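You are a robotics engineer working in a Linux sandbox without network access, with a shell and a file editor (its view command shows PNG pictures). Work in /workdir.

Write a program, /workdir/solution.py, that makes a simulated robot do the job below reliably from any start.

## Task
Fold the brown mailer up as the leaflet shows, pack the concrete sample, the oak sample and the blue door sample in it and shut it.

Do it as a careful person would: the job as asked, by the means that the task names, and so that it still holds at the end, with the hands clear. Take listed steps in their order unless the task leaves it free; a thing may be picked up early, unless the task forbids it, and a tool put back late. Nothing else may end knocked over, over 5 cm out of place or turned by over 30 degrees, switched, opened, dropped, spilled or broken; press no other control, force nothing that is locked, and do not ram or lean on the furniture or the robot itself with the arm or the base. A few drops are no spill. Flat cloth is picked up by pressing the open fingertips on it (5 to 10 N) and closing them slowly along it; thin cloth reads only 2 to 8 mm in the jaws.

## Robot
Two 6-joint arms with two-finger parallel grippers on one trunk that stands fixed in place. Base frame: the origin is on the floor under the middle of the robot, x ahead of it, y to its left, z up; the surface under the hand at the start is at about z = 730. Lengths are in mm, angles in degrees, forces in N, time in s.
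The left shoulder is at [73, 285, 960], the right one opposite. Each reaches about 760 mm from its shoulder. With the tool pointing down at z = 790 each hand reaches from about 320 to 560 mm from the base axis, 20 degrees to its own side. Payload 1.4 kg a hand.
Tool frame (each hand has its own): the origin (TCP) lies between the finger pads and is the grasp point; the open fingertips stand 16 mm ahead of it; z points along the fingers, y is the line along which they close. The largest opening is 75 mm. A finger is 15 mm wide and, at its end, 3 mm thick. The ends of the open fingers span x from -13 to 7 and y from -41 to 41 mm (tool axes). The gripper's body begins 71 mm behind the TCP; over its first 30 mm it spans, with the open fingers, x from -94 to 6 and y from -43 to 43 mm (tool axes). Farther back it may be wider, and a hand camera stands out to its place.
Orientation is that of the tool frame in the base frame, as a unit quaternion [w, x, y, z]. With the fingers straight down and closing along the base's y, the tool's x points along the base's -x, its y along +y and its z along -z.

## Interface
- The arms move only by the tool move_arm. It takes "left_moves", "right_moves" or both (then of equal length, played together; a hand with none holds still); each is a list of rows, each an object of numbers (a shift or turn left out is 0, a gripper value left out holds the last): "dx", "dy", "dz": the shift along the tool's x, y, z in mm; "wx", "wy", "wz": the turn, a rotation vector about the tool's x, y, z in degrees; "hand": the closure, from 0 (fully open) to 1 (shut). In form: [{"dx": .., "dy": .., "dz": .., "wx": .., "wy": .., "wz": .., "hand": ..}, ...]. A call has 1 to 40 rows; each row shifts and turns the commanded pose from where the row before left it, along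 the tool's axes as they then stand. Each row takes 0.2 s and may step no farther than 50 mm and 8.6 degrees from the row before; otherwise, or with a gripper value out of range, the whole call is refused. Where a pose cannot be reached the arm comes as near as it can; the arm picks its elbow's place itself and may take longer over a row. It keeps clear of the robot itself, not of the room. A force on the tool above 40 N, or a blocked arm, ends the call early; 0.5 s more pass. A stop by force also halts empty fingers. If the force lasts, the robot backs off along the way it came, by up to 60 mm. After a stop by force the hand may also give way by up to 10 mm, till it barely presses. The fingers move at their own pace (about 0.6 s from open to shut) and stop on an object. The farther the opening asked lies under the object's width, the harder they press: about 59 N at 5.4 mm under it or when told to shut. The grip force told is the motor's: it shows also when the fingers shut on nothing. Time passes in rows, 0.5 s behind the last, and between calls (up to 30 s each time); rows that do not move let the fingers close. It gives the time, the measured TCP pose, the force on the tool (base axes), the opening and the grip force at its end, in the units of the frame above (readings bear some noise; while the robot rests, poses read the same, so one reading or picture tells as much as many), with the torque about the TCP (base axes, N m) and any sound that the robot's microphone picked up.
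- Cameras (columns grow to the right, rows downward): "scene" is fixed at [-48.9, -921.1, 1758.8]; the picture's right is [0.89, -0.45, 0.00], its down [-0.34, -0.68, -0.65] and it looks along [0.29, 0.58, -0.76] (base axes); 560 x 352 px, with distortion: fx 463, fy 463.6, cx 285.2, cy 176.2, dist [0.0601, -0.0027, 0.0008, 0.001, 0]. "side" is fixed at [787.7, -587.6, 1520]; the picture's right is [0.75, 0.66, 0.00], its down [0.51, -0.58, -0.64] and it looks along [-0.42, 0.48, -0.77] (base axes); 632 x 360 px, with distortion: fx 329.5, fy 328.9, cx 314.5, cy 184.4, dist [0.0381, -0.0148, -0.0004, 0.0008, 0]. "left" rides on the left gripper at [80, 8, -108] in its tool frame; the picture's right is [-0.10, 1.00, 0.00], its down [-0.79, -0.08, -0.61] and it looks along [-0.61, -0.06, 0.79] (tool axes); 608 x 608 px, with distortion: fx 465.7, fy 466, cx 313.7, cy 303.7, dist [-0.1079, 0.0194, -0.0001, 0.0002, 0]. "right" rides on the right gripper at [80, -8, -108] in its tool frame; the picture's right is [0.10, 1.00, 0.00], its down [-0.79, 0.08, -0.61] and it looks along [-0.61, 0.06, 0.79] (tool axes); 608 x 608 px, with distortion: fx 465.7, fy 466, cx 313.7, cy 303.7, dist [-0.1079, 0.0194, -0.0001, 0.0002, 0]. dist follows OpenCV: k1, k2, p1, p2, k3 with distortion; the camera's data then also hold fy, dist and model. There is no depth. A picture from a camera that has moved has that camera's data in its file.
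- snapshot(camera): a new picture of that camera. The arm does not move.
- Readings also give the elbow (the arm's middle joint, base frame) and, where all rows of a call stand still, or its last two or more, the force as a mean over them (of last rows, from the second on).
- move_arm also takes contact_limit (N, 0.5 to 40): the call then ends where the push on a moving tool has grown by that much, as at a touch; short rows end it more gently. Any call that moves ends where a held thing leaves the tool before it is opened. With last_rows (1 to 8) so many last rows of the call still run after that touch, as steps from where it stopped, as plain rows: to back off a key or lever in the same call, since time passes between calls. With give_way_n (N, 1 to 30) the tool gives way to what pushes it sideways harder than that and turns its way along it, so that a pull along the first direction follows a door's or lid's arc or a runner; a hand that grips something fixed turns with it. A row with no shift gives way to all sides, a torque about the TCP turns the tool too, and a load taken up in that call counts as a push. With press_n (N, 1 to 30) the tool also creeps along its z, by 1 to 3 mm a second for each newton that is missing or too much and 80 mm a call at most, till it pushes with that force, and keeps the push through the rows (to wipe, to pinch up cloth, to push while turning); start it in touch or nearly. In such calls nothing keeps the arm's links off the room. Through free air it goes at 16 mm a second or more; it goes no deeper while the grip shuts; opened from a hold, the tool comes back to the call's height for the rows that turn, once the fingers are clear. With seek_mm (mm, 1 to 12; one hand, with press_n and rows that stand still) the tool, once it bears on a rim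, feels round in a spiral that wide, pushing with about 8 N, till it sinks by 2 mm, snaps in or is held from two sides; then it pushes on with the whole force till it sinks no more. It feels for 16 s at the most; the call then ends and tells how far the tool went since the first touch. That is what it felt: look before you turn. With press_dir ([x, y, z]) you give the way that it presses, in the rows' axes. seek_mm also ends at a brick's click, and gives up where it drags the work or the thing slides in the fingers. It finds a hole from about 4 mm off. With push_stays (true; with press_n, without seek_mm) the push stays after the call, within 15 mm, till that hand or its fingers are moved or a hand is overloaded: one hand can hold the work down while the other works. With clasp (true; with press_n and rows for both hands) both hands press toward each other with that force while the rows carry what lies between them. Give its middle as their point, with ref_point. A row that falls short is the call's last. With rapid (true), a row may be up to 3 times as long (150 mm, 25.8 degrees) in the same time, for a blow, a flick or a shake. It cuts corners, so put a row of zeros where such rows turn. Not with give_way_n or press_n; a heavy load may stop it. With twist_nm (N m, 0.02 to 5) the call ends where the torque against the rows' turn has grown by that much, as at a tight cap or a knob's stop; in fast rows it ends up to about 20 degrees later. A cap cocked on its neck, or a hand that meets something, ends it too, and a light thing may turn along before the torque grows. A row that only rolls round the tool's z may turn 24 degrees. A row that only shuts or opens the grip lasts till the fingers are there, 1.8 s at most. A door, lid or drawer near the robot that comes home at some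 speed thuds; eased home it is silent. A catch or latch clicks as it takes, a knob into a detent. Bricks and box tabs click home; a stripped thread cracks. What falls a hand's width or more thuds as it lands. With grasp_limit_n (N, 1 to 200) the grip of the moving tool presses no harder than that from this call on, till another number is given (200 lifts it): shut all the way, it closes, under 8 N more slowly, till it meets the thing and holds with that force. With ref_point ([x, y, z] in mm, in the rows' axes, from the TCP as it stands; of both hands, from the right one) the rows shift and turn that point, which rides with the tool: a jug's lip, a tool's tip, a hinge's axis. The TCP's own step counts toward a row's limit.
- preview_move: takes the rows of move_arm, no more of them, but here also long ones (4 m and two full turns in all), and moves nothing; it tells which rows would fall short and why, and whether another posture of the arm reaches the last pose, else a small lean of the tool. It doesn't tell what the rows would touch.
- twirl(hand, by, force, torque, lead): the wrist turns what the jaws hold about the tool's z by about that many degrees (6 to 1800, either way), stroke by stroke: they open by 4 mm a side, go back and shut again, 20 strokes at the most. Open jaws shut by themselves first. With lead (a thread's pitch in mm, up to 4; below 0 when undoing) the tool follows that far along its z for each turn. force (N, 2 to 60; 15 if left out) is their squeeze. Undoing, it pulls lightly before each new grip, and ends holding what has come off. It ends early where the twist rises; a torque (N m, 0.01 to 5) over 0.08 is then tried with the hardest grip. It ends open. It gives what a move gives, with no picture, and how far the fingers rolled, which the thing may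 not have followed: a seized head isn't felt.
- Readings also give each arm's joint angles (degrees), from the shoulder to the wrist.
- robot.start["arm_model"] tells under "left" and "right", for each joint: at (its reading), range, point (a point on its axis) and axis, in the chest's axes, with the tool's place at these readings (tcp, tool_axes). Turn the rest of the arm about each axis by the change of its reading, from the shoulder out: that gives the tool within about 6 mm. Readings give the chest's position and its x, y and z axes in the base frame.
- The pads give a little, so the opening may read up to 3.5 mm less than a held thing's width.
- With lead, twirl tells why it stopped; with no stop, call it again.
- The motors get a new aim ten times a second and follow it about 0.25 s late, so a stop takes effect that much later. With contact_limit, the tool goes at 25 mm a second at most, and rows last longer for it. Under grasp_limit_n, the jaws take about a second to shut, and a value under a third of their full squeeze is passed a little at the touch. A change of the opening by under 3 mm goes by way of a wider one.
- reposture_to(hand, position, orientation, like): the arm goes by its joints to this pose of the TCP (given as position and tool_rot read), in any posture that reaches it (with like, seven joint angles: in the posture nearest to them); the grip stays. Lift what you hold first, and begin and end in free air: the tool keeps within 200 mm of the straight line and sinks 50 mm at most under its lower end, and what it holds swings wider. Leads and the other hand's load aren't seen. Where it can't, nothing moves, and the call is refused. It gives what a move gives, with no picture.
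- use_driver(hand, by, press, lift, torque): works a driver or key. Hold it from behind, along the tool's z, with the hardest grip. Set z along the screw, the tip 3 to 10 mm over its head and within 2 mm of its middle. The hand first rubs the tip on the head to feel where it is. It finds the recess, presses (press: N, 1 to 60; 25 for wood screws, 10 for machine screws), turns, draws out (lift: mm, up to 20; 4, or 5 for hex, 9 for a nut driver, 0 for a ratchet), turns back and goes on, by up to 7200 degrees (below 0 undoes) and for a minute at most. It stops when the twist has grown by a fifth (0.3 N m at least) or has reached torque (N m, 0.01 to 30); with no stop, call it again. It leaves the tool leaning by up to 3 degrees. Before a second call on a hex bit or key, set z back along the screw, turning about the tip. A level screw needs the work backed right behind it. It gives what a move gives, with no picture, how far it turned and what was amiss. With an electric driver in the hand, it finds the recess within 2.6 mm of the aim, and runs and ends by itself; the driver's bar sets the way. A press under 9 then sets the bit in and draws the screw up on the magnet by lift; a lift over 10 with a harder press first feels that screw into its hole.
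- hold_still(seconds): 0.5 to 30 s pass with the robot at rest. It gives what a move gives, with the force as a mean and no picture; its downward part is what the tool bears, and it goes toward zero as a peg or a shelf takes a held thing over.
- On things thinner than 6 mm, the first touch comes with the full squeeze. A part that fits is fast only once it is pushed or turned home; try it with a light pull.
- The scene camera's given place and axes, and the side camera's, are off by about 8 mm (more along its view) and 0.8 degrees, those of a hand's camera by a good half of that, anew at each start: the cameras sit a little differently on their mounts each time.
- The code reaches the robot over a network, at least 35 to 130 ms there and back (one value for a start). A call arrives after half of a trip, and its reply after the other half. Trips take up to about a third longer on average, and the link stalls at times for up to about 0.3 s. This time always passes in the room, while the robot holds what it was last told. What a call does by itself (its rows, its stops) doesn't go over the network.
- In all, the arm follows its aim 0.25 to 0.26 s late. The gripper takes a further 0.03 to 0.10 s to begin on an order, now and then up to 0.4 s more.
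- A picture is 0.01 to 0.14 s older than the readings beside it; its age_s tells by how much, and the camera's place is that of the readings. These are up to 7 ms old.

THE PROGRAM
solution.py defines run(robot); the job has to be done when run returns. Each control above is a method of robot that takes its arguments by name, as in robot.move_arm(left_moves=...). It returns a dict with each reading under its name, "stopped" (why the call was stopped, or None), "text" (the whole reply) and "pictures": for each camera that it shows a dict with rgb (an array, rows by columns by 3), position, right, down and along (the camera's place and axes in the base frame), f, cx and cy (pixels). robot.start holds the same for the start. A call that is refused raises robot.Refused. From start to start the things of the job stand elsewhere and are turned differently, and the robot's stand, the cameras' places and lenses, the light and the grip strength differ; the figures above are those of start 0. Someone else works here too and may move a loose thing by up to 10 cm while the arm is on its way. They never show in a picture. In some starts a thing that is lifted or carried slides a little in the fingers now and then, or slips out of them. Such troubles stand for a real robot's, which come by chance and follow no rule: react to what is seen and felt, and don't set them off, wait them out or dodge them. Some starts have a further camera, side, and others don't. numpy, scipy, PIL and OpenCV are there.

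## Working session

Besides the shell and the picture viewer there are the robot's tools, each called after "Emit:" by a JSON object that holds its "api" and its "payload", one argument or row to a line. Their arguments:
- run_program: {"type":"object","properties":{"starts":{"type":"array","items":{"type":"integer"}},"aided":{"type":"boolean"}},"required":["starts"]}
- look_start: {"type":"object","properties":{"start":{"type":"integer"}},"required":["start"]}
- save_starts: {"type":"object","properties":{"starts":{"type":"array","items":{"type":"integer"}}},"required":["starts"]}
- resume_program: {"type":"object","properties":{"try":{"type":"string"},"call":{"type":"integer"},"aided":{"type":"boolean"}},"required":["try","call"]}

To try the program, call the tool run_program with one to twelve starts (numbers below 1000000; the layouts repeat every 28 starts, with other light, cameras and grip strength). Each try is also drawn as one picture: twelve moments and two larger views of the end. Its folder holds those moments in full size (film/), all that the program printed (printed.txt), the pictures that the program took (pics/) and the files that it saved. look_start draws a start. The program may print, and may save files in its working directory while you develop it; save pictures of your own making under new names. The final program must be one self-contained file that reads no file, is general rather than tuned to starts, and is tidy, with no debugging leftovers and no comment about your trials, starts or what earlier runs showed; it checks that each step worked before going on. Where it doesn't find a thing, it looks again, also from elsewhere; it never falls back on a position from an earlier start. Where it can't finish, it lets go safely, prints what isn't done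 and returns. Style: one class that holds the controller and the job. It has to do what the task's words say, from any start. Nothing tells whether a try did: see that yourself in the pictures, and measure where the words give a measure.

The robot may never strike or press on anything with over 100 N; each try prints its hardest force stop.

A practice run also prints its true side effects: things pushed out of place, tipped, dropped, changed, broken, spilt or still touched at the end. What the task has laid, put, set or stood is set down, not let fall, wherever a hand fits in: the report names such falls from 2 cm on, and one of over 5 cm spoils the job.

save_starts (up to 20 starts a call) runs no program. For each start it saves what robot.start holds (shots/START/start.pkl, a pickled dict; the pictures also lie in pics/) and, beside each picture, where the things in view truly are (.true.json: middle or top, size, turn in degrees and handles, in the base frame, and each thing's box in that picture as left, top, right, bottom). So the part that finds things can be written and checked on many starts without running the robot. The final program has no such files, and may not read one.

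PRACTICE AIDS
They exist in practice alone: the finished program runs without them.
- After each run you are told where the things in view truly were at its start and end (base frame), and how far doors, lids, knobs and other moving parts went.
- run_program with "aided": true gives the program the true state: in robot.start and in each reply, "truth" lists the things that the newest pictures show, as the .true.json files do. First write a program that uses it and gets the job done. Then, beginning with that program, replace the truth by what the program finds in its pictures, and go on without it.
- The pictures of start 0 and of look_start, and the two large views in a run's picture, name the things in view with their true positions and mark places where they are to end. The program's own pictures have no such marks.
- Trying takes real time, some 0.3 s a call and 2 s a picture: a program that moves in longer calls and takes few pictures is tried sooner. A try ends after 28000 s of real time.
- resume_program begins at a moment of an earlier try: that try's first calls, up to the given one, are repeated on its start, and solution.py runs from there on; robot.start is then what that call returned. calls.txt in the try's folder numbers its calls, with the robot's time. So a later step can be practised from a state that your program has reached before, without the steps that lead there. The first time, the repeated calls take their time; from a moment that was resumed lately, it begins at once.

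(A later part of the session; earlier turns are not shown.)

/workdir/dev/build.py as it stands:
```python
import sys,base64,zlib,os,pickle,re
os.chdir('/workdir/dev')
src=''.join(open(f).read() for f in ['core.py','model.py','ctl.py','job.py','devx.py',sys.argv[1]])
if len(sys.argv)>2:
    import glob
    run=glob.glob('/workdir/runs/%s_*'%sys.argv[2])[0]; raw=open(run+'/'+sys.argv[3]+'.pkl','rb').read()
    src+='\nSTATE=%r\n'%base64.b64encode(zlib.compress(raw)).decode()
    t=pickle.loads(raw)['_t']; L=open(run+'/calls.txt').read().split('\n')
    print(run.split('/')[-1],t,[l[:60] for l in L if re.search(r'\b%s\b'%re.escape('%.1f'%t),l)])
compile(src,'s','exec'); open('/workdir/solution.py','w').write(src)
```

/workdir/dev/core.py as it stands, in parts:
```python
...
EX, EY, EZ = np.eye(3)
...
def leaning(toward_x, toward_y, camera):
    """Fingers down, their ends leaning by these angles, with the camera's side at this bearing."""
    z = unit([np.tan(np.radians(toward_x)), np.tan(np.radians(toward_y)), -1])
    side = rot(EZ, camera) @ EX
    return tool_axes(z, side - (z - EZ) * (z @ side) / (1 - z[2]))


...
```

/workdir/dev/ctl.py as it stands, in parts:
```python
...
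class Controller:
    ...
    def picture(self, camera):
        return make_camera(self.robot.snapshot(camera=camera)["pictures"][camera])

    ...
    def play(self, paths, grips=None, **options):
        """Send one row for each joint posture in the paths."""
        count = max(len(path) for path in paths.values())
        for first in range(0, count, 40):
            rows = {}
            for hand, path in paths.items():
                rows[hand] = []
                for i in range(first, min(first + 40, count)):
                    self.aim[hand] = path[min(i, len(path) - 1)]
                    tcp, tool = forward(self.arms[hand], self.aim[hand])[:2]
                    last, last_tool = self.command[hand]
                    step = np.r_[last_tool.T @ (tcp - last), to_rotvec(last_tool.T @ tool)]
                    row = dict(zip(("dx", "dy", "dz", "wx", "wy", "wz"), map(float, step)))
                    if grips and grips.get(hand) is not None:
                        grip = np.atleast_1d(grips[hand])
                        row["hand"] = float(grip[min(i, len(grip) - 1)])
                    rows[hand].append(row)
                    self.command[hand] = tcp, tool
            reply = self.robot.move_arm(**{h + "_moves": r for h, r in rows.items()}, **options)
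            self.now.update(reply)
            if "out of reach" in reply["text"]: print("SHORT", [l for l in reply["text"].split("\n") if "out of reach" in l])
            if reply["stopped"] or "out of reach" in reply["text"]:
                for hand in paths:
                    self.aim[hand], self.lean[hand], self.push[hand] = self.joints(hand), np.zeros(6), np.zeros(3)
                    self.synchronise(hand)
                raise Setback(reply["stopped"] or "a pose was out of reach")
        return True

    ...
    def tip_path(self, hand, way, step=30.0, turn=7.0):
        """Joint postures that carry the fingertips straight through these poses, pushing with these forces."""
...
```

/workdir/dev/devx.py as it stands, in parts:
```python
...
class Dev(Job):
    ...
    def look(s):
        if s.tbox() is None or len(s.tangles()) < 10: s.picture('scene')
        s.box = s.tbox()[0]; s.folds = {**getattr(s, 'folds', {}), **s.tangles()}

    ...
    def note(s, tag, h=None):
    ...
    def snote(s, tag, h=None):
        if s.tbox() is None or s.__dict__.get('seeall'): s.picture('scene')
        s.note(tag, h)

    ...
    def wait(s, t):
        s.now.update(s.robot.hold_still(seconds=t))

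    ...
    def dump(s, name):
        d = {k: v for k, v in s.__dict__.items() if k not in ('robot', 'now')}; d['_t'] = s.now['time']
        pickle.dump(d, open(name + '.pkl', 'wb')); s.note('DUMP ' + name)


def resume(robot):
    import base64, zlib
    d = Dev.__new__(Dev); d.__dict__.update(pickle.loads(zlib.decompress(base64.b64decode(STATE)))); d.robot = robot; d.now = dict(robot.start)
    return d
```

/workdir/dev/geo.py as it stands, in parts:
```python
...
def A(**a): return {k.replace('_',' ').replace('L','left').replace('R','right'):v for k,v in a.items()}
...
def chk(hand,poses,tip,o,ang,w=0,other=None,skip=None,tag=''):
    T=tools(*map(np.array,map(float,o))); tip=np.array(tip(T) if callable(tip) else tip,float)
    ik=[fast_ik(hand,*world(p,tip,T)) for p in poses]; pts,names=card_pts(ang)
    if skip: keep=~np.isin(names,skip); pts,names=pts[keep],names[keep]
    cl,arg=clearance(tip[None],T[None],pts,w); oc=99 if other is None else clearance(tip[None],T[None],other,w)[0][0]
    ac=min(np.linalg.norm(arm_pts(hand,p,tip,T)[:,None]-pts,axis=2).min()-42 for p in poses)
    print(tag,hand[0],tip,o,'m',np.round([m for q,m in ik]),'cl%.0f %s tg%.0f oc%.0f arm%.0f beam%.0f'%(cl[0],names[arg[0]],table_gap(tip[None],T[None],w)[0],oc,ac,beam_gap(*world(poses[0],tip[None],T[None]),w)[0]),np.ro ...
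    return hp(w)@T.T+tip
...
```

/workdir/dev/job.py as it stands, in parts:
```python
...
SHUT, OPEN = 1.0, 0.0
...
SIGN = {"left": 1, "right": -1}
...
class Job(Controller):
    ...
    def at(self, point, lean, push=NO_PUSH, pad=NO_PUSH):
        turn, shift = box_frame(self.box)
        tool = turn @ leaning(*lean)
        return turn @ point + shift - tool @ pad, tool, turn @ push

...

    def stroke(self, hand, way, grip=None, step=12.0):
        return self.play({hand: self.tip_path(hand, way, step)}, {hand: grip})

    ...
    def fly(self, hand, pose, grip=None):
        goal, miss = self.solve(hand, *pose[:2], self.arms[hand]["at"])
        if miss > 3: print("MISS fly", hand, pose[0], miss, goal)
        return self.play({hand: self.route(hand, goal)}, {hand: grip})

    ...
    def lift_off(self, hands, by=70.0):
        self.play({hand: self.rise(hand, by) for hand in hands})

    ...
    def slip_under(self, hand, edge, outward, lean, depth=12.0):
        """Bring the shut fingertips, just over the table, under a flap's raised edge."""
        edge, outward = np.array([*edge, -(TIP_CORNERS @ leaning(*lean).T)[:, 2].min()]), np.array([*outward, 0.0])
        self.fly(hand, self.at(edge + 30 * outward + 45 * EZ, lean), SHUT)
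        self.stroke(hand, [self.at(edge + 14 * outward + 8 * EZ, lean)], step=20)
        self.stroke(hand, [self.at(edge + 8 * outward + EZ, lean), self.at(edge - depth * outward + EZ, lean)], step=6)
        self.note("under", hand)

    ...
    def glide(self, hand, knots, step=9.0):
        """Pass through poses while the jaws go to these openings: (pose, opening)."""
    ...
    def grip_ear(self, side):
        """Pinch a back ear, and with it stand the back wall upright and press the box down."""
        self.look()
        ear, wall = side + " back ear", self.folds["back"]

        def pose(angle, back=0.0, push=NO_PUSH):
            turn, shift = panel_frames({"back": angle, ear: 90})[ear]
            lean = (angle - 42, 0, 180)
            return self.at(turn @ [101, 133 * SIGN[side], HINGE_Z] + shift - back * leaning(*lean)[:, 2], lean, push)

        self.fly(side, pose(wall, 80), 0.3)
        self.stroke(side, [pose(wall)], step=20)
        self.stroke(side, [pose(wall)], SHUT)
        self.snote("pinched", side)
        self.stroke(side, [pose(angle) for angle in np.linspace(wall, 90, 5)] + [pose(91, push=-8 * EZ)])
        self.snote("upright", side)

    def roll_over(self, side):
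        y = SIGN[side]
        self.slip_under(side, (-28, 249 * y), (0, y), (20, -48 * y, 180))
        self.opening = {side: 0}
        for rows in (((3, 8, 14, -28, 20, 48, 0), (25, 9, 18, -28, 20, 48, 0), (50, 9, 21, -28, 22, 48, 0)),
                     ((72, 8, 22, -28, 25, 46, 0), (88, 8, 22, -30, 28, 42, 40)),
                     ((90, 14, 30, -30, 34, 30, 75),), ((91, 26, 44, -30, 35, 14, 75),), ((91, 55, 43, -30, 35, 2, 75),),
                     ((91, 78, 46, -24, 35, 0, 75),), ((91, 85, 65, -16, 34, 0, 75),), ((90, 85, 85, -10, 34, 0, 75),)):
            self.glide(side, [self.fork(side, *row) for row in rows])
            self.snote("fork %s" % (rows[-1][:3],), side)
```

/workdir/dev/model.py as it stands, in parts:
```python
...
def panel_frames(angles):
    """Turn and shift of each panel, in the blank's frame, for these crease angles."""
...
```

Emit:
{"api": "resume_program", "payload": {
  "try": "039_start17",
  "call": 263,
  "aided": true
}}

```text
start 17: the program crashed; ended at 638 s after 65 calls; force stops 1, the hardest at 68 N; side effects: sample mailer left back ear is still touched; sample mailer right inner is still touched; picture: runs/042_start17/film.png
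truly, at the start (base frame, mm): brown mailer middle [497.0, -192.0, 731.0], turned 170.0 degrees; concrete sample middle [383.0, 34.0, 738.0], turned -111.0 degrees; brown mailer inside top [496.0, -196.0, 733.0], turned 170.0 degrees; oak sample middle [540.0, 173.0, 738.0], turned -31.0 degrees; blue door sample middle [514.0, 70.0, 738.0], turned 167.0 degrees; soap pump middle [390.0, 425.0, 778.0], turned -90.0 degrees; swivel spout middle [509.0, 387.0, 842.0], turned 50.0 degrees; soap pump flange middle [320.0, 425.0, 760.0], turned -90.0 degrees; spout bush middle [300.0, 325.0, 747.0], turned -90.0 degrees; spout trim ring middle [370.0, 325.0, 736.0], turned -90.0 degrees; soap nozzle middle [461.0, 311.0, 742.0], turned 80.0 degrees; brown mailer right inner wall middle [281.0, -154.0, 731.0], turned to 0.0 degrees (shut 90.0, open 0.0); brown mailer right wall top middle [320.0, -161.0, 731.0], turned to 0.0 degrees (shut 90.0, open 0.0); brown mailer right outer wall middle [359.0, -168.0, 731.0], turned to 0.0 degrees (shut 90.0, open 0.0); brown mailer right front ear middle [388.0, -75.0, 731.0], turned to -0.0 degrees (shut 90.0, open 0.0); brown mailer right back ear middle [355.0, -265.0, 731.0], turned to 0.0 degrees (shut 90.0, open 0.0)
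truly, at the end (base frame, mm): brown mailer middle [418.0, -82.0, 733.0], turned -105.0 degrees; concrete sample middle [369.0, 194.0, 738.0], turned -97.0 degrees; oak sample middle [554.0, 219.0, 738.0], turned -45.0 degrees; blue door sample middle [462.0, 210.0, 738.0], turned 143.0 degrees; brown mailer left back ear middle [474.0, -5.0, 768.0], turned to 112.7 degrees (shut 90.0, open 0.0); brown mailer right inner wall middle [385.0, -211.0, 788.0], turned to 26.5 degrees (shut 90.0, open 0.0); brown mailer right wall top middle [376.0, -243.0, 768.0], turned to 97.2 degrees (shut 90.0, open 0.0); brown mailer left front ear middle [408.0, 30.0, 771.0], turned to 76.5 degrees (shut 90.0, open 0.0); brown mailer right outer wall middle [384.0, -214.0, 748.0], turned to 28.1 degrees (shut 90.0, open 0.0); brown mailer left outer wall middle [453.0, 53.0, 735.0], turned to 0.4 degrees (shut 90.0, open 0.0); brown mailer right lid wing middle [435.0, -212.0, 863.0], turned to 1.5 degrees (shut 90.0, open 0.0); brown mailer right back ear middle [425.0, -186.0, 766.0], turned to 93.2 degrees (shut 90.0, open 0.0); brown mailer right front ear middle [358.0, -167.0, 769.0], turned to 96.3 degrees (shut 90.0, open 0.0); brown mailer back wall middle [476.0, -98.0, 769.0], turned to 91.9 degrees (shut 90.0, open 0.0); brown mailer left lid wing middle [495.0, 19.0, 866.0], turned to 0.1 degrees (shut 90.0, open 0.0); brown mailer left wall top middle [463.0, 92.0, 736.0], turned to 1.0 degrees (shut 90.0, open 0.0)
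truly, parts that move: brown mailer right inner wall turns from 90 (shut) to 0 (open) degrees: 0 at the start, 0 to 41.6 on the way, 26.5 at the end; brown mailer right wall top turns from 90 (shut) to 0 (open) degrees: 0 at the start, -0.1 to 97.9 on the way, 97.2 at the end; brown mailer right outer wall turns from 90 (shut) to 0 (open) degrees: 0 at the start, -0.1 to 54.4 on the way, 28.1 at the end; brown mailer right front ear turns from 90 (shut) to 0 (open) degrees: -0 at the start, -0 to 97.1 on the way, 96.3 at the end; brown mailer right back ear turns from 90 (shut) to 0 (open) degrees: 0 at the start, 0 to 99.5 on the way, 93.2 at the end; brown mailer front wall turns from 90 (shut) to 0 (open) degrees: 85.5 at the start, 85.1 to 86.7 on the way, 85.1 at the end; brown mailer right lid wing turns from 90 (shut) to 0 (open) degrees: 0.2 at the start, -1 to 2.2 on the way, 1.5 at the end; brown mailer back wall turns from 90 (shut) to 0 (open) degrees: 68 at the start, 68 to 92.3 on the way, 91.9 at the end
7) Ri=28 Rt=11 
off t572 r(-18 -234 63) e(0 -3 0) F(-1 0 -2) Ri=11 Rt=0 
edge height 14.649030149252091
edge height 1.7986626271269
in t584 l(-17 210 5) e(3 -5 1) F(3 11 7) Rfe=96 front=85 
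arc t587 l(-15 199 29) e(2 -4 -3) F(-2 11 5) front=0 Li=26 Lt=14 
off t590 l(-14 233 63) e(4 2 -3) F(1 -1 -1) Li=9 Lt=0 front=85 
edge height 11.73285466584532
in t594 l(-15 212 8) e(3 -3 0) F(2 12 2)  
arc t597 l(-15 202 27) e(2 -2 -2) F(-2 13 7) Li=29 Lt=12 
off t600 l(-14 232 61) e(3 1 -2) F(-0 -0 -2) Li=11 Lt=0 
edge height 15.302736245758055
route left 0 0
DUMP peeled t610 Rfe=96 Ri=11 
route left 0 0
pinched t617 l(47 99 49) e(3 -1 -1) F(0 -1 2) Rfe=0 Ri=0 Lbe=91 Lfe=76 back=69 lid=9 Li=11 front=85 tuck=17 Rbe=93 
upright t619 l(31 99 38) e(3 -1 -3) F(-1 -2 8) back=92 
DUMP gripped t620 Lbe=91 Lfe=76 back=92 Li=11 front=85 lid=9 tuck=17 Rbe=93 
under t625 r(-27 -245 4) e(1 -8 -0) F(0 -7 3) lid=0 tuck=0 Rbe=0 Ri=12 
fork (50, 9, 21) t629 r(-29 -174 116) e(-1 -8 -1) F(2 -4 -1) box(0 2 0) tilt0 Lbe=92 Ri=20 Li=0 front=0 Rt=9 Ro=46 Rfe=96 
fork (88, 8, 22) t632 r(-18 -130 109) e(9 -33 -10) F(-2 -19 5) box(-1 40 -6) tilt0 Lbe=104 Rt=8 Ro=54 Rfe=0 front=85 
fork (90, 14, 30) t633 r(-17 -139 102) e(8 -39 -6) F(-2 -18 7) box(0 51 -6) tilt0 Lbe=108 Ri=22 Rt=11 Ro=52 Lo=2 
fork (91, 26, 44) t634 r(-32 -128 90) e(-4 -44 -5) F(-2 -14 4) box(-3 63 -10) tilt0 Lbe=113 Ri=42 Rt=28 Ro=34 Rw=2 
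fork (91, 55, 43) t636 r(-39 -101 74) e(-10 -27 1) F(-10 -10 17) box(-13 47 -13) tilt0 Lbe=112 Ri=28 Rt=94 Lo=0 back=91 Rw=0 Ro=35 front=0 Rfe=97 Rbe=100 
Traceback (most recent call last):
  File "solution.py", line 995, in run
    d.roll_over('right'); d.wait(.5); d.dump('forked')
    ~~~~~~~~~~~^^^^^^^^^
  File "solution.py", line 891, in roll_over
    self.glide(side, [self.fork(side, *row) for row in rows])
    ~~~~~~~~~~^^^^^^^^^^^^^^^^^^^^^^^^^^^^^^^^^^^^^^^^^^^^^^^
  File "solution.py", line 839, in glide
    self.play({hand: path}, {hand: grips})
    ~~~~~~~~~^^^^^^^^^^^^^^^^^^^^^^^^^^^^^
  File "solution.py", line 426, in play
    raise Setback(reply["stopped"] or "a pose was out of reach")
<run_path>.Setback: stopped in row 3 (right hand): the force on the tool passed its limit at 68 N (the readings are from after the stop); the commanded pose is now the measured one
```

```bash
cd /workdir/dev; cat > c.py <<'EOF'
from geo import *
B=A(back=90,lid=-10,tuck=17,front=85,L_front_ear=90,R_front_ear=92,L_back_ear=90,R_back_ear=92)
P=[(415,-130,0),(440,-130,0)]
rows=np.array([(3,8,14,-24,22,48,0),(50,9,21,-24,28,48,0),(72,8,22,-26,30,46,0),(88,8,22,-26,30,42,40),(90,14,30,-26,30,30,75),(91,26,44,-26,30,14,75),(91,55,43,-26,30,2,75),(91,78,46,-20,30,0,60),(91,85,65,-14,28,0,40),(90,85,85,-10,28,0,20)],float)
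def fork(side,o,t,i,X,hx,tilt,w):
    y={'left':1,'right':-1}[side]; ang={side+' outer':o,side+' top':t,side+' inner':i}
    R,sh=panel_frames(ang)[side+' inner']; lean=(round(hx),round(-y*tilt),180); T=leaning(*lean); inward=T[:,1]*np.sign(T[:,1]@[0,-y,0])
    return R@[X,240*y,-2.0]+sh-inward*(w/2+1.5),lean,ang
R,t=panel_frames(B)['left back ear']; c=chk('left',P,R@[101,133,1.5]+t,(48,0,180),B,skip=['left back ear'])
for k in np.arange(1,len(rows)-.9,.5):
  r=(rows[int(k)]+rows[int(k+.6)])/2
  for side in ('right','left')[:1+(k%2==0)]:
    tip,lean,ang=fork(side,*r); w=0 if r[6]<20 else 40 if r[6]<55 else 75
    chk(side,P,tip,lean,{**B,**ang},w=w,skip=[side+' inner',side+' outer',side+' top',side+' back ear',side+' front ear'])
for lid in (22,9,-10,-32):
    R,t=panel_frames({**B,'lid':lid})['lid']
    for o in ((60,0,180),(70,10,180)): chk('right',P,R@[134.3+72,-50,6]+t,o,{**B,'lid':min(lid,9)},other=c)
EOF
python c.py | cut -c1-130
```

```text
 l [ 28.5 100.   41. ] (48, 0, 180) m [53. 55.] cl0 left front ear tg35 oc99 arm80 beam98 [-50.  43. 103.  -1. 125. -39.]
 r [ -23.8 -168.2  117.5] (28, 48, 180) m [37. 37.] cl65 right wing tg127 oc99 arm166 beam83 [-23.  25. 115.  37. 141. -22.]
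 r [ -24.8 -144.8  127.5] (29, 47, 180) m [38. 39.] cl57 right wing tg138 oc99 arm157 beam84 [-19.  19. 120.  31. 140. -15.]
 r [ -25.8 -119.9  132.9] (30, 46, 180) m [40. 41.] cl48 right wing tg145 oc99 arm149 beam83 [-15.  14. 125.  24. 138.  -7.]
 l [-25.8 119.9 132.9] (30, -46, 180) m [50. 56.] cl48 left wing tg143 oc99 arm149 beam83 [-31.  19. 125.  -9.  68. -41.]
 r [ -24.3 -108.9  127.4] (30, 44, 180) m [43. 43.] cl40 right wing tg130 oc99 arm141 beam82 [-12.  13. 128.  19. 135.  -3.]
 r [-22.9 -98.4 119.8] (30, 42, 180) m [45. 46.] cl32 right wing tg124 oc99 arm134 beam80 [ -9.  13. 130.  14. 132.   0.]
 r [-22.1 -98.3 113.1] (30, 36, 180) m [43. 49.] cl35 right wing tg109 oc99 arm135 beam77 [ -6.  10. 132.  11. 125.   2.]
 r [-21.6 -99.4 107. ] (30, 30, 180) m [41. 47.] cl35 right wing tg108 oc99 arm132 beam74 [ -3.   9. 134.   9. 118.   4.]
 l [-21.6  99.4 107. ] (30, -30, 180) m [60. 65.] cl35 left wing tg106 oc99 arm132 beam75 [-40.  24. 115.   2.  87. -41.]
 r [-22.7 -91.  101.5] (30, 22, 180) m [39. 45.] cl37 right wing tg109 oc99 arm122 beam71 [  3.   7. 136.   7. 108.   8.]
 r [-23.8 -84.5  94.2] (30, 14, 180) m [39. 44.] cl39 front tg108 oc99 arm116 beam67 [  9.   6. 136.   6.  98.  11.]
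 r [-24.7 -80.   83.3] (30, 8, 180) m [38. 44.] cl33 front tg101 oc99 arm112 beam63 [ 13.   8. 137.   4.  90.  13.]
 r [-25.7 -78.8  71.7] (30, 2, 180) m [39. 44.] cl25 front tg93 oc99 arm112 beam61 [ 17.  11. 136.   4.  83.  15.]
 l [-25.7  78.8  71.7] (30, -2, 180) m [59. 58.] cl25 front tg91 oc99 arm112 beam61 [-51.  40.  90.  29. 112. -47.]
 r [-22.9 -77.   58.5] (30, 1, 180) m [39. 45.] cl20 front tg79 oc99 arm109 beam64 [ 18.  14. 136.   1.  82.  16.]
 r [-20.  -78.3  46.1] (30, 0, 180) m [39. 45.] cl15 front tg66 oc99 arm108 beam67 [ 18.  17. 136.  -2.  81.  16.]
 r [-17.  -81.1  35.5] (29, 0, 180) m [40. 46.] cl14 front tg61 oc99 arm100 beam69 [ 17.  20. 135.  -3.  82.  15.]
 r [-14.  -86.1  27. ] (28, 0, 180) m [41. 47.] cl13 front tg53 oc99 arm93 beam74 [ 16.  22. 134.  -3.  83.  14.]
 l [-14.   86.1  27. ] (28, 0, 180) m [62. 60.] cl13 front tg53 oc99 arm93 beam74 [-49.  47.  88.  26. 111. -46.]
 r [-12.  -90.1  22.7] (28, 0, 180) m [41. 47.] cl13 front tg48 oc99 arm89 beam76 [ 15.  23. 134.  -4.  83.  13.]
 r [-10.  -94.6  19.8] (28, 0, 180) m [41. 47.] cl12 front tg45 oc99 arm86 beam78 [ 14.  24. 134.  -5.  83.  13.]
 r [ 30.4 -50.  139.4] (60, 0, 180) m [29. 34.] cl-15 tuck tg102 oc53 arm79 beam99 [ 26.   5. 146. -28.  68.  14.]
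 r [ 30.4 -50.  139.4] (70, 10, 180) m [19. 25.] cl0 tuck tg74 oc56 arm98 beam92 [ 25.   9. 156. -54.  70.  11.]
 r [ 45.8 -50.  144.7] (60, 0, 180) m [33. 38.] cl-27 tuck tg107 oc50 arm64 beam114 [ 24.   7. 142. -26.  69.  13.]
 r [ 45.8 -50.  144.7] (70, 10, 180) m [23. 28.] cl-13 tuck tg80 oc54 arm82 beam102 [ 24.  10. 152. -51.  71.  11.]
 r [ 69.6 -50.  146. ] (60, 0, 180) m [38. 43.] cl0 tuck tg108 oc48 arm100 beam138 [ 23.  11. 137. -26.  71.  12.]
 r [ 69.6 -50.  146. ] (70, 10, 180) m [28. 34.] cl6 lid tg81 oc51 arm119 beam111 [ 22.  14. 147. -50.  73.  10.]
 r [ 95.8 -50.  137.7] (60, 0, 180) m [43. 49.] cl7 lid tg100 oc42 arm141 beam164 [ 21.  16. 132. -27.  72.  11.]
 r [ 95.8 -50.  137.7] (70, 10, 180) m [34. 39.] cl4 front tg73 oc47 arm126 beam118 [ 20.  19. 141. -50.  75.   9.]
```

```bash
cd /workdir/dev; python - <<'EOF'
s=open('job.py').read()
s=s.replace("np.linspace(wall, 90, 5)] + [pose(91, push=-8 * EZ)]","np.linspace(wall, 87, 5)] + [pose(88, push=-8 * EZ)]")
a=s.index('    def roll_over')
s=s[:a]+'''    def tip_lid_back(self, hand):
        """Bend the lid back a little, out of the hands' way."""
        lean = (62, -5 * SIGN[hand], 180)

        def pose(angle, back=0.0):
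            turn, shift = panel_frames(dict(back=89, lid=angle))["lid"]
            return self.at(turn @ [202, 50 * SIGN[hand], 6 + back] + shift, lean)

        self.fly(hand, pose(12, 45), SHUT)
        self.stroke(hand, [pose(12), pose(-10), pose(-36)])
        self.wait(2); self.snote("lid", hand)
        self.stroke(hand, [pose(-10), pose(0, 45)], step=20)

    def roll_over(self, side):
        y = SIGN[side]
        self.slip_under(side, (-24, 249 * y), (0, y), (20, -48 * y, 180))
        self.opening = {side: 0}
        for rows in (((3, 8, 14, -24, 20, 48, 0), (25, 9, 18, -24, 24, 48, 0), (50, 9, 21, -24, 28, 48, 0)),
                     ((72, 8, 22, -26, 30, 46, 0), (88, 8, 22, -26, 30, 42, 40)),
                     ((90, 14, 30, -26, 30, 30, 75),), ((91, 26, 44, -26, 30, 14, 75),), ((91, 55, 43, -26, 30, 2, 75),),
                     ((91, 78, 46, -20, 30, 0, 75),), ((91, 85, 65, -14, 28, 0, 75),), ((90, 85, 85, -10, 28, 0, 75),)):
            self.glide(side, [self.fork(side, *row) for row in rows])
            self.snote("fork %s" % (rows[-1][:3],), side)
'''
open('job.py','w').write(s)
EOF
cat > x.py <<'EOF'


def run(robot):
    d = resume(robot); d.seeall = True
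    d.grip_ear('left'); d.look(); d.tip_lid_back('right'); d.picture('scene'); d.look(); d.wait(.5); d.dump('gripped')
    d.roll_over('right'); d.wait(.5); d.dump('forked')
    d.stroke('right', [d.at([-10, -100, 22], (28, 0, 180))] * 3, SHUT); d.note('sh', 'right'); print(d.now['text'][:300]); d.wait(3); d.snote('shut', 'right'); print(d.now['right_grip_width'])
    d.stroke('right', [d.at([-10, -100, 22], (28, 0, 180))] * 3, 0.5); d.wait(1); d.snote('open', 'right')
    d.lift_off(['right'], 90); d.snote('off', 'right'); d.picture('right')
EOF
python build.py x.py 042 peeled
```

```text
042_start17 610.0 ['305 610.0 s hold_still']
```

Emit:
{"api": "resume_program", "payload": {
  "try": "042_start17",
  "call": 305,
  "aided": true
}}

```text
start 17: the program crashed; ended at 636 s after 16 calls; force stops 0; side effects: sample mailer left back ear is still touched; picture: runs/043_start17/film.png
truly, at the start (base frame, mm): brown mailer middle [497.0, -192.0, 731.0], turned 170.0 degrees; concrete sample middle [383.0, 34.0, 738.0], turned -111.0 degrees; brown mailer inside top [496.0, -196.0, 733.0], turned 170.0 degrees; oak sample middle [540.0, 173.0, 738.0], turned -31.0 degrees; blue door sample middle [514.0, 70.0, 738.0], turned 167.0 degrees; soap pump middle [390.0, 425.0, 778.0], turned -90.0 degrees; swivel spout middle [509.0, 387.0, 842.0], turned 50.0 degrees; soap pump flange middle [320.0, 425.0, 760.0], turned -90.0 degrees; spout bush middle [300.0, 325.0, 747.0], turned -90.0 degrees; spout trim ring middle [370.0, 325.0, 736.0], turned -90.0 degrees; soap nozzle middle [461.0, 311.0, 742.0], turned 80.0 degrees; brown mailer right inner wall middle [281.0, -154.0, 731.0], turned to 0.0 degrees (shut 90.0, open 0.0); brown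 mailer right wall top middle [320.0, -161.0, 731.0], turned to 0.0 degrees (shut 90.0, open 0.0); brown mailer right outer wall middle [359.0, -168.0, 731.0], turned to 0.0 degrees (shut 90.0, open 0.0); brown mailer right front ear middle [388.0, -75.0, 731.0], turned to -0.0 degrees (shut 90.0, open 0.0); brown mailer right back ear middle [355.0, -265.0, 731.0], turned to 0.0 degrees (shut 90.0, open 0.0)
truly, at the end (base frame, mm): brown mailer middle [461.0, -141.0, 732.0], turned -73.0 degrees; concrete sample middle [369.0, 194.0, 738.0], turned -97.0 degrees; brown mailer inside top [465.0, -140.0, 733.0], turned -73.0 degrees; oak sample middle [554.0, 219.0, 738.0], turned -45.0 degrees; blue door sample middle [462.0, 210.0, 738.0], turned 143.0 degrees; brown mailer left back ear middle [465.0, -28.0, 767.0], turned to 74.5 degrees (shut 90.0, open 0.0); brown mailer left front ear middle [395.0, -50.0, 769.0], turned to 75.9 degrees (shut 90.0, open 0.0); brown mailer left outer wall middle [421.0, -7.0, 732.0], turned to 0.2 degrees (shut 90.0, open 0.0); brown mailer left wall top middle [410.0, 31.0, 732.0], turned to 0.9 degrees (shut 90.0, open 0.0); brown mailer left lid wing middle [481.0, -10.0, 864.0], turned to 0.1 degrees (shut 90.0, open 0.0); brown mailer left inner wall middle [399.0, 68.0, 739.0], turned to 10.3 degrees (shut 90.0, open 0.0); brown mailer back wall middle [521.0, -123.0, 768.0], turned to 88.9 degrees (shut 90.0, open 0.0); brown mailer front wall middle [400.0, -160.0, 768.0], turned to 85.1 degrees (shut 90.0, open 0.0); brown mailer lid middle [516.0, -125.0, 864.0], turned to 7.4 degrees (shut 90.0, open 0.0); brown mailer tuck flap middle [499.0, -130.0, 955.0], turned to 13.0 degrees (shut 90.0, open 0.0); brown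 mailer right back ear middle [523.0, -225.0, 767.0], turned to 93.0 degrees (shut 90.0, open 0.0)
truly, parts that move: brown mailer right inner wall turns from 90 (shut) to 0 (open) degrees: 0 at the start, 0 to 28.4 on the way, 10.6 at the end; brown mailer right wall top turns from 90 (shut) to 0 (open) degrees: 0 at the start, -0.1 to 14 on the way, 0.8 at the end; brown mailer right outer wall turns from 90 (shut) to 0 (open) degrees: 0 at the start, -0.1 to 0.3 on the way, -0 at the end; brown mailer right front ear turns from 90 (shut) to 0 (open) degrees: -0 at the start, -0 to 96.6 on the way, 96.4 at the end; brown mailer right back ear turns from 90 (shut) to 0 (open) degrees: 0 at the start, 0 to 93.1 on the way, 93 at the end; brown mailer front wall turns from 90 (shut) to 0 (open) degrees: 85.5 at the start, 85.1 to 86.7 on the way, 85.1 at the end; brown mailer right lid wing turns from 90 (shut) to 0 (open) degrees: 0.2 at the start, 0.1 to 0.2 on the way, 0.1 at the end; brown mailer back wall turns from 90 (shut) to 0 (open) degrees: 68 at the start, 68 to 88.9 on the way, 88.9 at the end
route left 0 0
pinched t616 l(47 99 49) e(2 -1 -2) F(1 -1 2) Rfe=0 Ri=0 Li=10 Lbe=90 back=69 lid=9 tuck=17 
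upright t618 l(33 100 38) e(3 -0 -4) F(-3 -0 9) box(3 -1 0) tilt0 back=89 
route right 0 0
lid t627 r(100 -53 132) e(-0 -3 1) F(-2 0 1) box(29 -13 16) tilt0 Lbe=74 front=0 lid=3 tuck=13 
DUMP gripped t630 Lbe=74 Lfe=76 lid=7 tuck=13 Li=10 back=89 front=85 Rfe=96 
MISS fly right [ 519.6 -414.8  778.3] 29.936517630034 [-26.1  90.7   5.7  86.5  46.1 -45.7]
route right 3 0
SHORT ["right hand out of reach, approached as far as the arm can: row 20 (row 20: the arm can't take that pose from this posture; short by 10.0 mm and 3.0 degrees)"]
Traceback (most recent call last):
  File "solution.py", line 1006, in run
    d.roll_over('right'); d.wait(.5); d.dump('forked')
    ~~~~~~~~~~~^^^^^^^^^
  File "solution.py", line 898, in roll_over
    self.slip_under(side, (-24, 249 * y), (0, y), (20, -48 * y, 180))
    ~~~~~~~~~~~~~~~^^^^^^^^^^^^^^^^^^^^^^^^^^^^^^^^^^^^^^^^^^^^^^^^^^
  File "solution.py", line 742, in slip_under
    self.fly(hand, self.at(edge + 30 * outward + 45 * EZ, lean), SHUT)
    ~~~~~~~~^^^^^^^^^^^^^^^^^^^^^^^^^^^^^^^^^^^^^^^^^^^^^^^^^^^^^^^^^^
  File "solution.py", line 619, in fly
    return self.play({hand: self.route(hand, goal)}, {hand: grip})
           ~~~~~~~~~^^^^^^^^^^^^^^^^^^^^^^^^^^^^^^^^^^^^^^^^^^^^^^
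  File "solution.py", line 426, in play
    raise Setback(reply["stopped"] or "a pose was out of reach")
<run_path>.Setback: a pose was out of reach
```

```bash
cd /workdir; head -c 900 runs/043*/printed.txt | cut -c1-170
```

```text
route left 0 0
pinched t616 l(47 99 49) e(2 -1 -2) F(1 -1 2) Rfe=0 Ri=0 Li=10 Lbe=90 back=69 lid=9 tuck=17 
upright t618 l(33 100 38) e(3 -0 -4) F(-3 -0 9) box(3 -1 0) tilt0 back=89 
route right 0 0
lid t627 r(100 -53 132) e(-0 -3 1) F(-2 0 1) box(29 -13 16) tilt0 Lbe=74 front=0 lid=3 tuck=13 
DUMP gripped t630 Lbe=74 Lfe=76 lid=7 tuck=13 Li=10 back=89 front=85 Rfe=96 
MISS fly right [ 519.6 -414.8  778.3] 29.936517630034 [-26.1  90.7   5.7  86.5  46.1 -45.7]
route right 3 0
SHORT ["right hand out of reach, approached as far as the arm can: row 20 (row 20: the arm can't take that pose from this posture; short by 10.0 mm and 3.0 degrees)"]
Traceback (most recent call last):
```

```bash
cd /workdir/dev; python - <<'EOF'
s=open('job.py').read()
s=s.replace("np.linspace(wall, 87, 5)] + [pose(88, push=-8 * EZ)]","np.linspace(wall, 90, 5)] + [pose(91, push=-22 * EZ)]")
s=s.replace("[202, 50 * SIGN[hand], 6 + back]","[202, 35 * SIGN[hand], 6 + back]")
open('job.py','w').write(s)
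EOF
python build.py x.py 042 peeled
```

```text
042_start17 610.0 ['305 610.0 s hold_still']
```

Emit:
{"api": "resume_program", "payload": {
  "try": "042_start17",
  "call": 305,
  "aided": true
}}

```text
start 17: the program ran to its end; ended at 666 s after 43 calls; force stops 0; side effects: sample mailer left back ear is still touched; picture: runs/044_start17/film.png
truly, at the start (base frame, mm): brown mailer middle [497.0, -192.0, 731.0], turned 170.0 degrees; concrete sample middle [383.0, 34.0, 738.0], turned -111.0 degrees; brown mailer inside top [496.0, -196.0, 733.0], turned 170.0 degrees; oak sample middle [540.0, 173.0, 738.0], turned -31.0 degrees; blue door sample middle [514.0, 70.0, 738.0], turned 167.0 degrees; soap pump middle [390.0, 425.0, 778.0], turned -90.0 degrees; swivel spout middle [509.0, 387.0, 842.0], turned 50.0 degrees; soap pump flange middle [320.0, 425.0, 760.0], turned -90.0 degrees; spout bush middle [300.0, 325.0, 747.0], turned -90.0 degrees; spout trim ring middle [370.0, 325.0, 736.0], turned -90.0 degrees; soap nozzle middle [461.0, 311.0, 742.0], turned 80.0 degrees; brown mailer right inner wall middle [281.0, -154.0, 731.0], turned to 0.0 degrees (shut 90.0, open 0.0); brown mailer right wall top middle [320.0, -161.0, 731.0], turned to 0.0 degrees (shut 90.0, open 0.0); brown mailer right outer wall middle [359.0, -168.0, 731.0], turned to 0.0 degrees (shut 90.0, open 0.0); brown mailer right front ear middle [388.0, -75.0, 731.0], turned to -0.0 degrees (shut 90.0, open 0.0); brown mailer right back ear middle [355.0, -265.0, 731.0], turned to 0.0 degrees (shut 90.0, open 0.0)
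truly, at the end (base frame, mm): brown mailer middle [431.0, -129.0, 732.0], turned -90.0 degrees; concrete sample middle [369.0, 194.0, 738.0], turned -97.0 degrees; oak sample middle [554.0, 219.0, 738.0], turned -45.0 degrees; blue door sample middle [462.0, 210.0, 738.0], turned 143.0 degrees; brown mailer left back ear middle [464.0, -29.0, 766.0], turned to 91.0 degrees (shut 90.0, open 0.0); brown mailer left front ear middle [393.0, -22.0, 769.0], turned to 75.8 degrees (shut 90.0, open 0.0); brown mailer left outer wall middle [431.0, 11.0, 732.0], turned to 0.3 degrees (shut 90.0, open 0.0); brown mailer right inner wall middle [431.0, -246.0, 811.0], turned to 73.6 degrees (shut 90.0, open 0.0); brown mailer right front ear middle [394.0, -229.0, 769.0], turned to 89.0 degrees (shut 90.0, open 0.0); brown mailer right wall top middle [431.0, -278.0, 792.0], turned to 29.4 degrees (shut 90.0, open 0.0); brown mailer left wall top middle [431.0, 51.0, 732.0], turned to 0.9 degrees (shut 90.0, open 0.0); brown mailer left lid wing middle [507.0, -9.0, 862.0], turned to 0.1 degrees (shut 90.0, open 0.0); brown mailer right outer wall middle [431.0, -255.0, 760.0], turned to 51.3 degrees (shut 90.0, open 0.0); brown mailer back wall middle [491.0, -129.0, 768.0], turned to 91.5 degrees (shut 90.0, open 0.0); brown mailer right back ear middle [464.0, -229.0, 766.0], turned to 90.0 degrees (shut 90.0, open 0.0); brown mailer left inner wall middle [431.0, 90.0, 739.0], turned to 10.2 degrees (shut 90.0, open 0.0)
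truly, parts that move: brown mailer right inner wall turns from 90 (shut) to 0 (open) degrees: 0 at the start, 0 to 131.9 on the way, 73.6 at the end; brown mailer right wall top turns from 90 (shut) to 0 (open) degrees: 0 at the start, 0 to 56.7 on the way, 29.4 at the end; brown mailer right outer wall turns from 90 (shut) to 0 (open) degrees: 0 at the start, 0 to 90.7 on the way, 51.3 at the end; brown mailer right front ear turns from 90 (shut) to 0 (open) degrees: -0 at the start, -0 to 96.5 on the way, 89 at the end; brown mailer right back ear turns from 90 (shut) to 0 (open) degrees: 0 at the start, 0 to 101.9 on the way, 90 at the end; brown mailer right lid wing turns from 90 (shut) to 0 (open) degrees: 0.2 at the start, -2.1 to 0.2 on the way, -2.1 at the end; brown mailer left lid wing turns from 90 (shut) to 0 (open) degrees: 0.2 at the start, 0.1 to 0.2 on the way, 0.1 at the end; brown mailer left back ear turns from 90 (shut) to 0 (open) degrees: 96.9 at the start, 90.7 to 96.9 on the way, 91 at the end
route left 0 0
pinched t616 l(48 99 48) e(3 -1 -2) F(-1 1 2) Rfe=0 Ri=0 Li=10 Lbe=91 back=69 lid=9 tuck=17 
upright t619 l(26 102 30) e(-1 2 -10) F(-4 2 24) back=92 
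route right 12 0
lid t629 r(98 -38 132) e(-2 -3 1) F(-4 0 2) lid=-37 tuck=12 Rbe=0 
DUMP gripped t632 Lbe=91 Lfe=76 lid=-18 back=92 tuck=12 Li=10 front=85 
route right 0 0
under t639 r(-23 -246 4) e(1 -9 -0) F(0 -7 3) lid=0 tuck=0 Ri=11 
fork (50, 9, 21) t643 r(-23 -172 116) e(1 -6 -1) F(-1 0 -1) Ri=20 Li=0 front=0 Rt=9 Ro=47 Rfe=96 
fork (88, 8, 22) t646 r(-23 -100 122) e(-0 -3 3) F(2 -1 -2) Rt=8 Ro=88 
fork (90, 14, 30) t647 r(-22 -101 110) e(0 -2 3) F(2 -2 2) Ri=27 Rt=13 Ro=90 back=0 Rw=-2 Rbe=93 
fork (91, 26, 44) t648 r(-23 -88 98) e(1 -4 4) F(2 -1 0) Ri=53 Rt=16 Rw=0 back=92 
fork (91, 55, 43) t650 r(-24 -78 77) e(1 -4 4) F(-1 -2 3) Ri=83 Rt=15 back=0 front=85 
fork (91, 78, 46) t651 r(-20 -78 51) e(0 -0 4) F(-1 -1 2) Ri=107 Ro=91 Rbe=102 
fork (91, 85, 65) t652 r(-13 -86 31) e(1 1 3) F(-2 1 3) Ri=128 Rfe=93 Rt=16 Ro=90 Rbe=97 
fork (90, 85, 85) t654 r(-11 -94 24) e(-1 2 3) F(-2 2 7) Rfe=90 Ri=132 Rt=31 Rbe=90 
DUMP forked t655 Rfe=90 Lbe=91 Ri=131 Ro=90 Rt=32 Rbe=90 Lfe=76 front=85 
sh t657 r(-10 -101 23) e(-0 -1 1) F(-0 1 -0) Ri=124 Rt=56 front=0 back=91 
time: 656.7
left_position: [442.1, -30.3, 774.7]
left_tool_rot: [0.414, 0.002, 0.91, 0.002]
left_contact_force: [-0.1, 1.3, 24.0]
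left_mean force: [-1.35, 0.63, 23.98]
left_ft_torque: [0.19, 0.35, 0.05]
left_grip_width: 2.0
left_grasp_force: 57.2
left_joint angles: [49.2, 45.0, 0.0, 101.2, -2.8, 124
shut t660 r(-10 -101 23) e(-0 -1 1) F(0 2 0) Ri=123 Rt=57 
8.3
open t664 r(-11 -102 23) e(-1 -2 1) F(0 0 0) Ri=117 Rt=50 
off t665 r(-52 -104 103) e(1 -4 2) F(2 1 -1) Rfe=89 Ro=51 Ri=74 Rt=29 back=92
```

```bash
cd /workdir/dev; cat > c.py <<'EOF'
from geo import *
B=A(back=92,lid=-14,tuck=14,front=85,L_front_ear=90,R_front_ear=92,L_back_ear=90,R_back_ear=92)
P=[(415,-130,0),(440,-130,0)]
rows=np.array([(3,8,14,0,20,48,0),(25,9,18,4,30,48,0),(50,9,21,8,40,48,0),(72,8,22,8,46,46,0),(88,8,22,8,47,42,40),(90,14,30,8,47,30,75),(91,24,46,10,46,14,75),(91,36,62,12,44,2,75),(91,42,82,14,44,0,60),(91,45,105,16,44,0,40),(90,50,120,16,44,0,20)],float)
def fork(side,o,t,i,X,hx,tilt,w):
    y={'left':1,'right':-1}[side]; ang={side+' outer':o,side+' top':t,side+' inner':i}
    R,sh=panel_frames(ang)[side+' inner']; lean=(round(hx),round(-y*tilt),180); T=leaning(*lean); inward=T[:,1]*np.sign(T[:,1]@[0,-y,0])
    return R@[X,240*y,-2.0]+sh-inward*(w/2+1.5),lean,ang
for k,r in enumerate(rows):
  for side in ('right','left')[:1+(k%2==0)]:
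    tip,lean,ang=fork(side,*r); w=0 if r[6]<20 else 40 if r[6]<55 else 75
    chk(side,P,tip,lean,{**B,**ang},w=w,skip=[side+' inner',side+' outer',side+' top',side+' back ear',side+' front ear'])
EOF
python c.py | cut -c1-130
```

```text
 r [   0.2 -237.    26.4] (20, 48, 180) m [38. 36.] cl107 right wing tg36 oc99 arm188 beam111 [-30.  53.  90.  50. 138. -36.]
 l [  0.2 237.   26.4] (20, -48, 180) m [46. 45.] cl107 left wing tg35 oc99 arm188 beam111 [ -9.  40. 122.  -9.  48. -20.]
 r [   4.2 -214.    77.7] (30, 48, 180) m [37. 37.] cl83 right wing tg87 oc99 arm178 beam103 [-28.  38. 105.  38. 141. -28.]
 r [   8.3 -168.3  117.6] (40, 48, 180) m [36. 37.] cl51 right wing tg119 oc99 arm161 beam97 [-22.  21. 122.  17. 142. -12.]
 l [  8.3 168.3 117.6] (40, -48, 180) m [44. 50.] cl51 left wing tg119 oc99 arm161 beam96 [-23.  20. 131. -21.  66. -35.]
 r [   8.3 -120.   133. ] (46, 46, 180) m [39. 44.] cl51 right wing tg124 oc99 arm149 beam91 [-13.  10. 136.  -4. 134.   3.]
 r [ 12.4 -99.5 121.8] (47, 42, 180) m [34. 40.] cl38 right wing tg112 oc99 arm137 beam90 [ -7.   9. 141. -14. 126.   8.]
 l [ 12.4  99.5 121.8] (47, -42, 180) m [50. 56.] cl38 left wing tg111 oc99 arm137 beam91 [-38.  23. 125. -22.  89. -39.]
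 r [  13.9 -100.6  110.1] (47, 30, 180) m [31. 37.] cl34 right wing tg103 oc99 arm141 beam87 [ -1.   7. 144. -18. 112.   9.]
 r [ 12.8 -85.   95.8] (46, 14, 180) m [30. 36.] cl37 right wing tg94 oc99 arm129 beam84 [ 11.   7. 145. -19.  92.  12.]
 l [12.8 85.  95.8] (46, -14, 180) m [63. 65.] cl37 left wing tg96 oc99 arm129 beam85 [-49.  32. 108.  -0. 115. -40.]
 r [ 12.4 -80.4  73.6] (44, 2, 180) m [32. 38.] cl32 right wing tg80 oc99 arm120 beam85 [ 17.  13. 143. -18.  80.  13.]
 r [ 14.  -80.4  49.9] (44, 0, 180) m [32. 38.] cl26 lid tg56 oc99 arm96 beam87 [ 18.  19. 143. -24.  78.  13.]
 l [14.  80.4 49.9] (44, 0, 180) m [55. 56.] cl26 lid tg56 oc99 arm96 beam87 [-52.  43.  96.  10. 123. -43.]
 r [ 16.  -88.   31.4] (44, 0, 180) m [31. 37.] cl15 front tg36 oc99 arm78 beam88 [ 17.  23. 144. -30.  79.  12.]
 r [ 16.  -96.2  23.7] (44, 0, 180) m [31. 36.] cl11 front tg29 oc99 arm70 beam88 [ 15.  25. 144. -32.  80.  11.]
 l [16.  96.2 23.7] (44, 0, 180) m [56. 57.] cl11 front tg29 oc99 arm70 beam88 [-50.  45. 101.   3. 122. -41.]
```

```bash
cd /workdir/dev; python - <<'EOF'
s=open('job.py').read()
s=s.replace('''    def stroke(self, hand, way, grip=None, step=12.0):
        return self.play({hand: self.tip_path(hand, way, step)}, {hand: grip})''','''    def stroke(self, hand, way, grip=None, step=12.0, **options):
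        return self.play({hand: self.tip_path(hand, way, step)}, {hand: grip}, **options)''')
a=s.index('    def roll_over')
s=s[:a]+'''    def roll_over(self, side):
        y = SIGN[side]
        self.slip_under(side, (0, 249 * y), (0, y), (20, -48 * y, 180))
        self.opening = {side: 0}
        for rows in (((3, 8, 14, 0, 20, 48, 0), (25, 9, 18, 4, 30, 48, 0), (50, 9, 21, 8, 40, 48, 0)),
                     ((72, 8, 22, 8, 46, 46, 0), (88, 8, 22, 8, 47, 42, 40)),
                     ((90, 14, 30, 8, 47, 30, 75), (91, 24, 46, 10, 46, 14, 75), (91, 36, 62, 12, 44, 2, 75)),
                     ((91, 42, 82, 14, 44, 0, 75), (91, 45, 103, 16, 44, 0, 75), (90, 46, 117, 16, 44, 0, 75))):
            self.glide(side, [self.fork(side, *row) for row in rows])
            self.snote("fork %s" % (rows[-1][:3],), side)

    def lock(self, side):
        def pose(z, force=0.0):
            return self.at([16, 100 * SIGN[side], z], (44, 0, 180), -force * EZ)

        self.stroke(side, [pose(26)])
        self.stroke(side, [pose(26)], SHUT, grasp_limit_n=10)
        self.snote("light", side); print(self.now[side + "_grip_width"], self.now[side + "_grasp_force"])
        for z, force in ((21, 0), (18, 6), (18, 14), (18, 22), (18, 28)):
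            self.stroke(side, [pose(z, force)], step=3)
            self.snote("press %d" % force, side)
        self.wait(3)
        self.stroke(side, [pose(22)])
        self.snote("eased", side)
'''
open('job.py','w').write(s)
s=open('ctl.py').read()
s=s.replace('''            if "out of reach" in reply["text"]: print''','''            for l in reply["text"].split("\\n"):
                if "click" in l or "sound" in l: print("HEARD", l)
            if "out of reach" in reply["text"]: print''')
open('ctl.py','w').write(s)
EOF
cat > x.py <<'EOF'


def run(robot):
    d = resume(robot); d.seeall = True
    d.roll_over('right'); d.wait(.5); d.dump('forked')
    d.lock('right'); print(list(d.now))
    d.stroke('right', [d.at([16, -100, 22], (44, 0, 180))] * 3, 0.5, grasp_limit_n=200); d.wait(1); d.snote('open', 'right')
    d.lift_off(['right'], 90); d.snote('off', 'right'); d.picture('right'); d.wait(.5); d.dump('right')
EOF
python build.py x.py 044 gripped
```

```text
044_start17 631.8 ['319 631.8 s hold_still']
```

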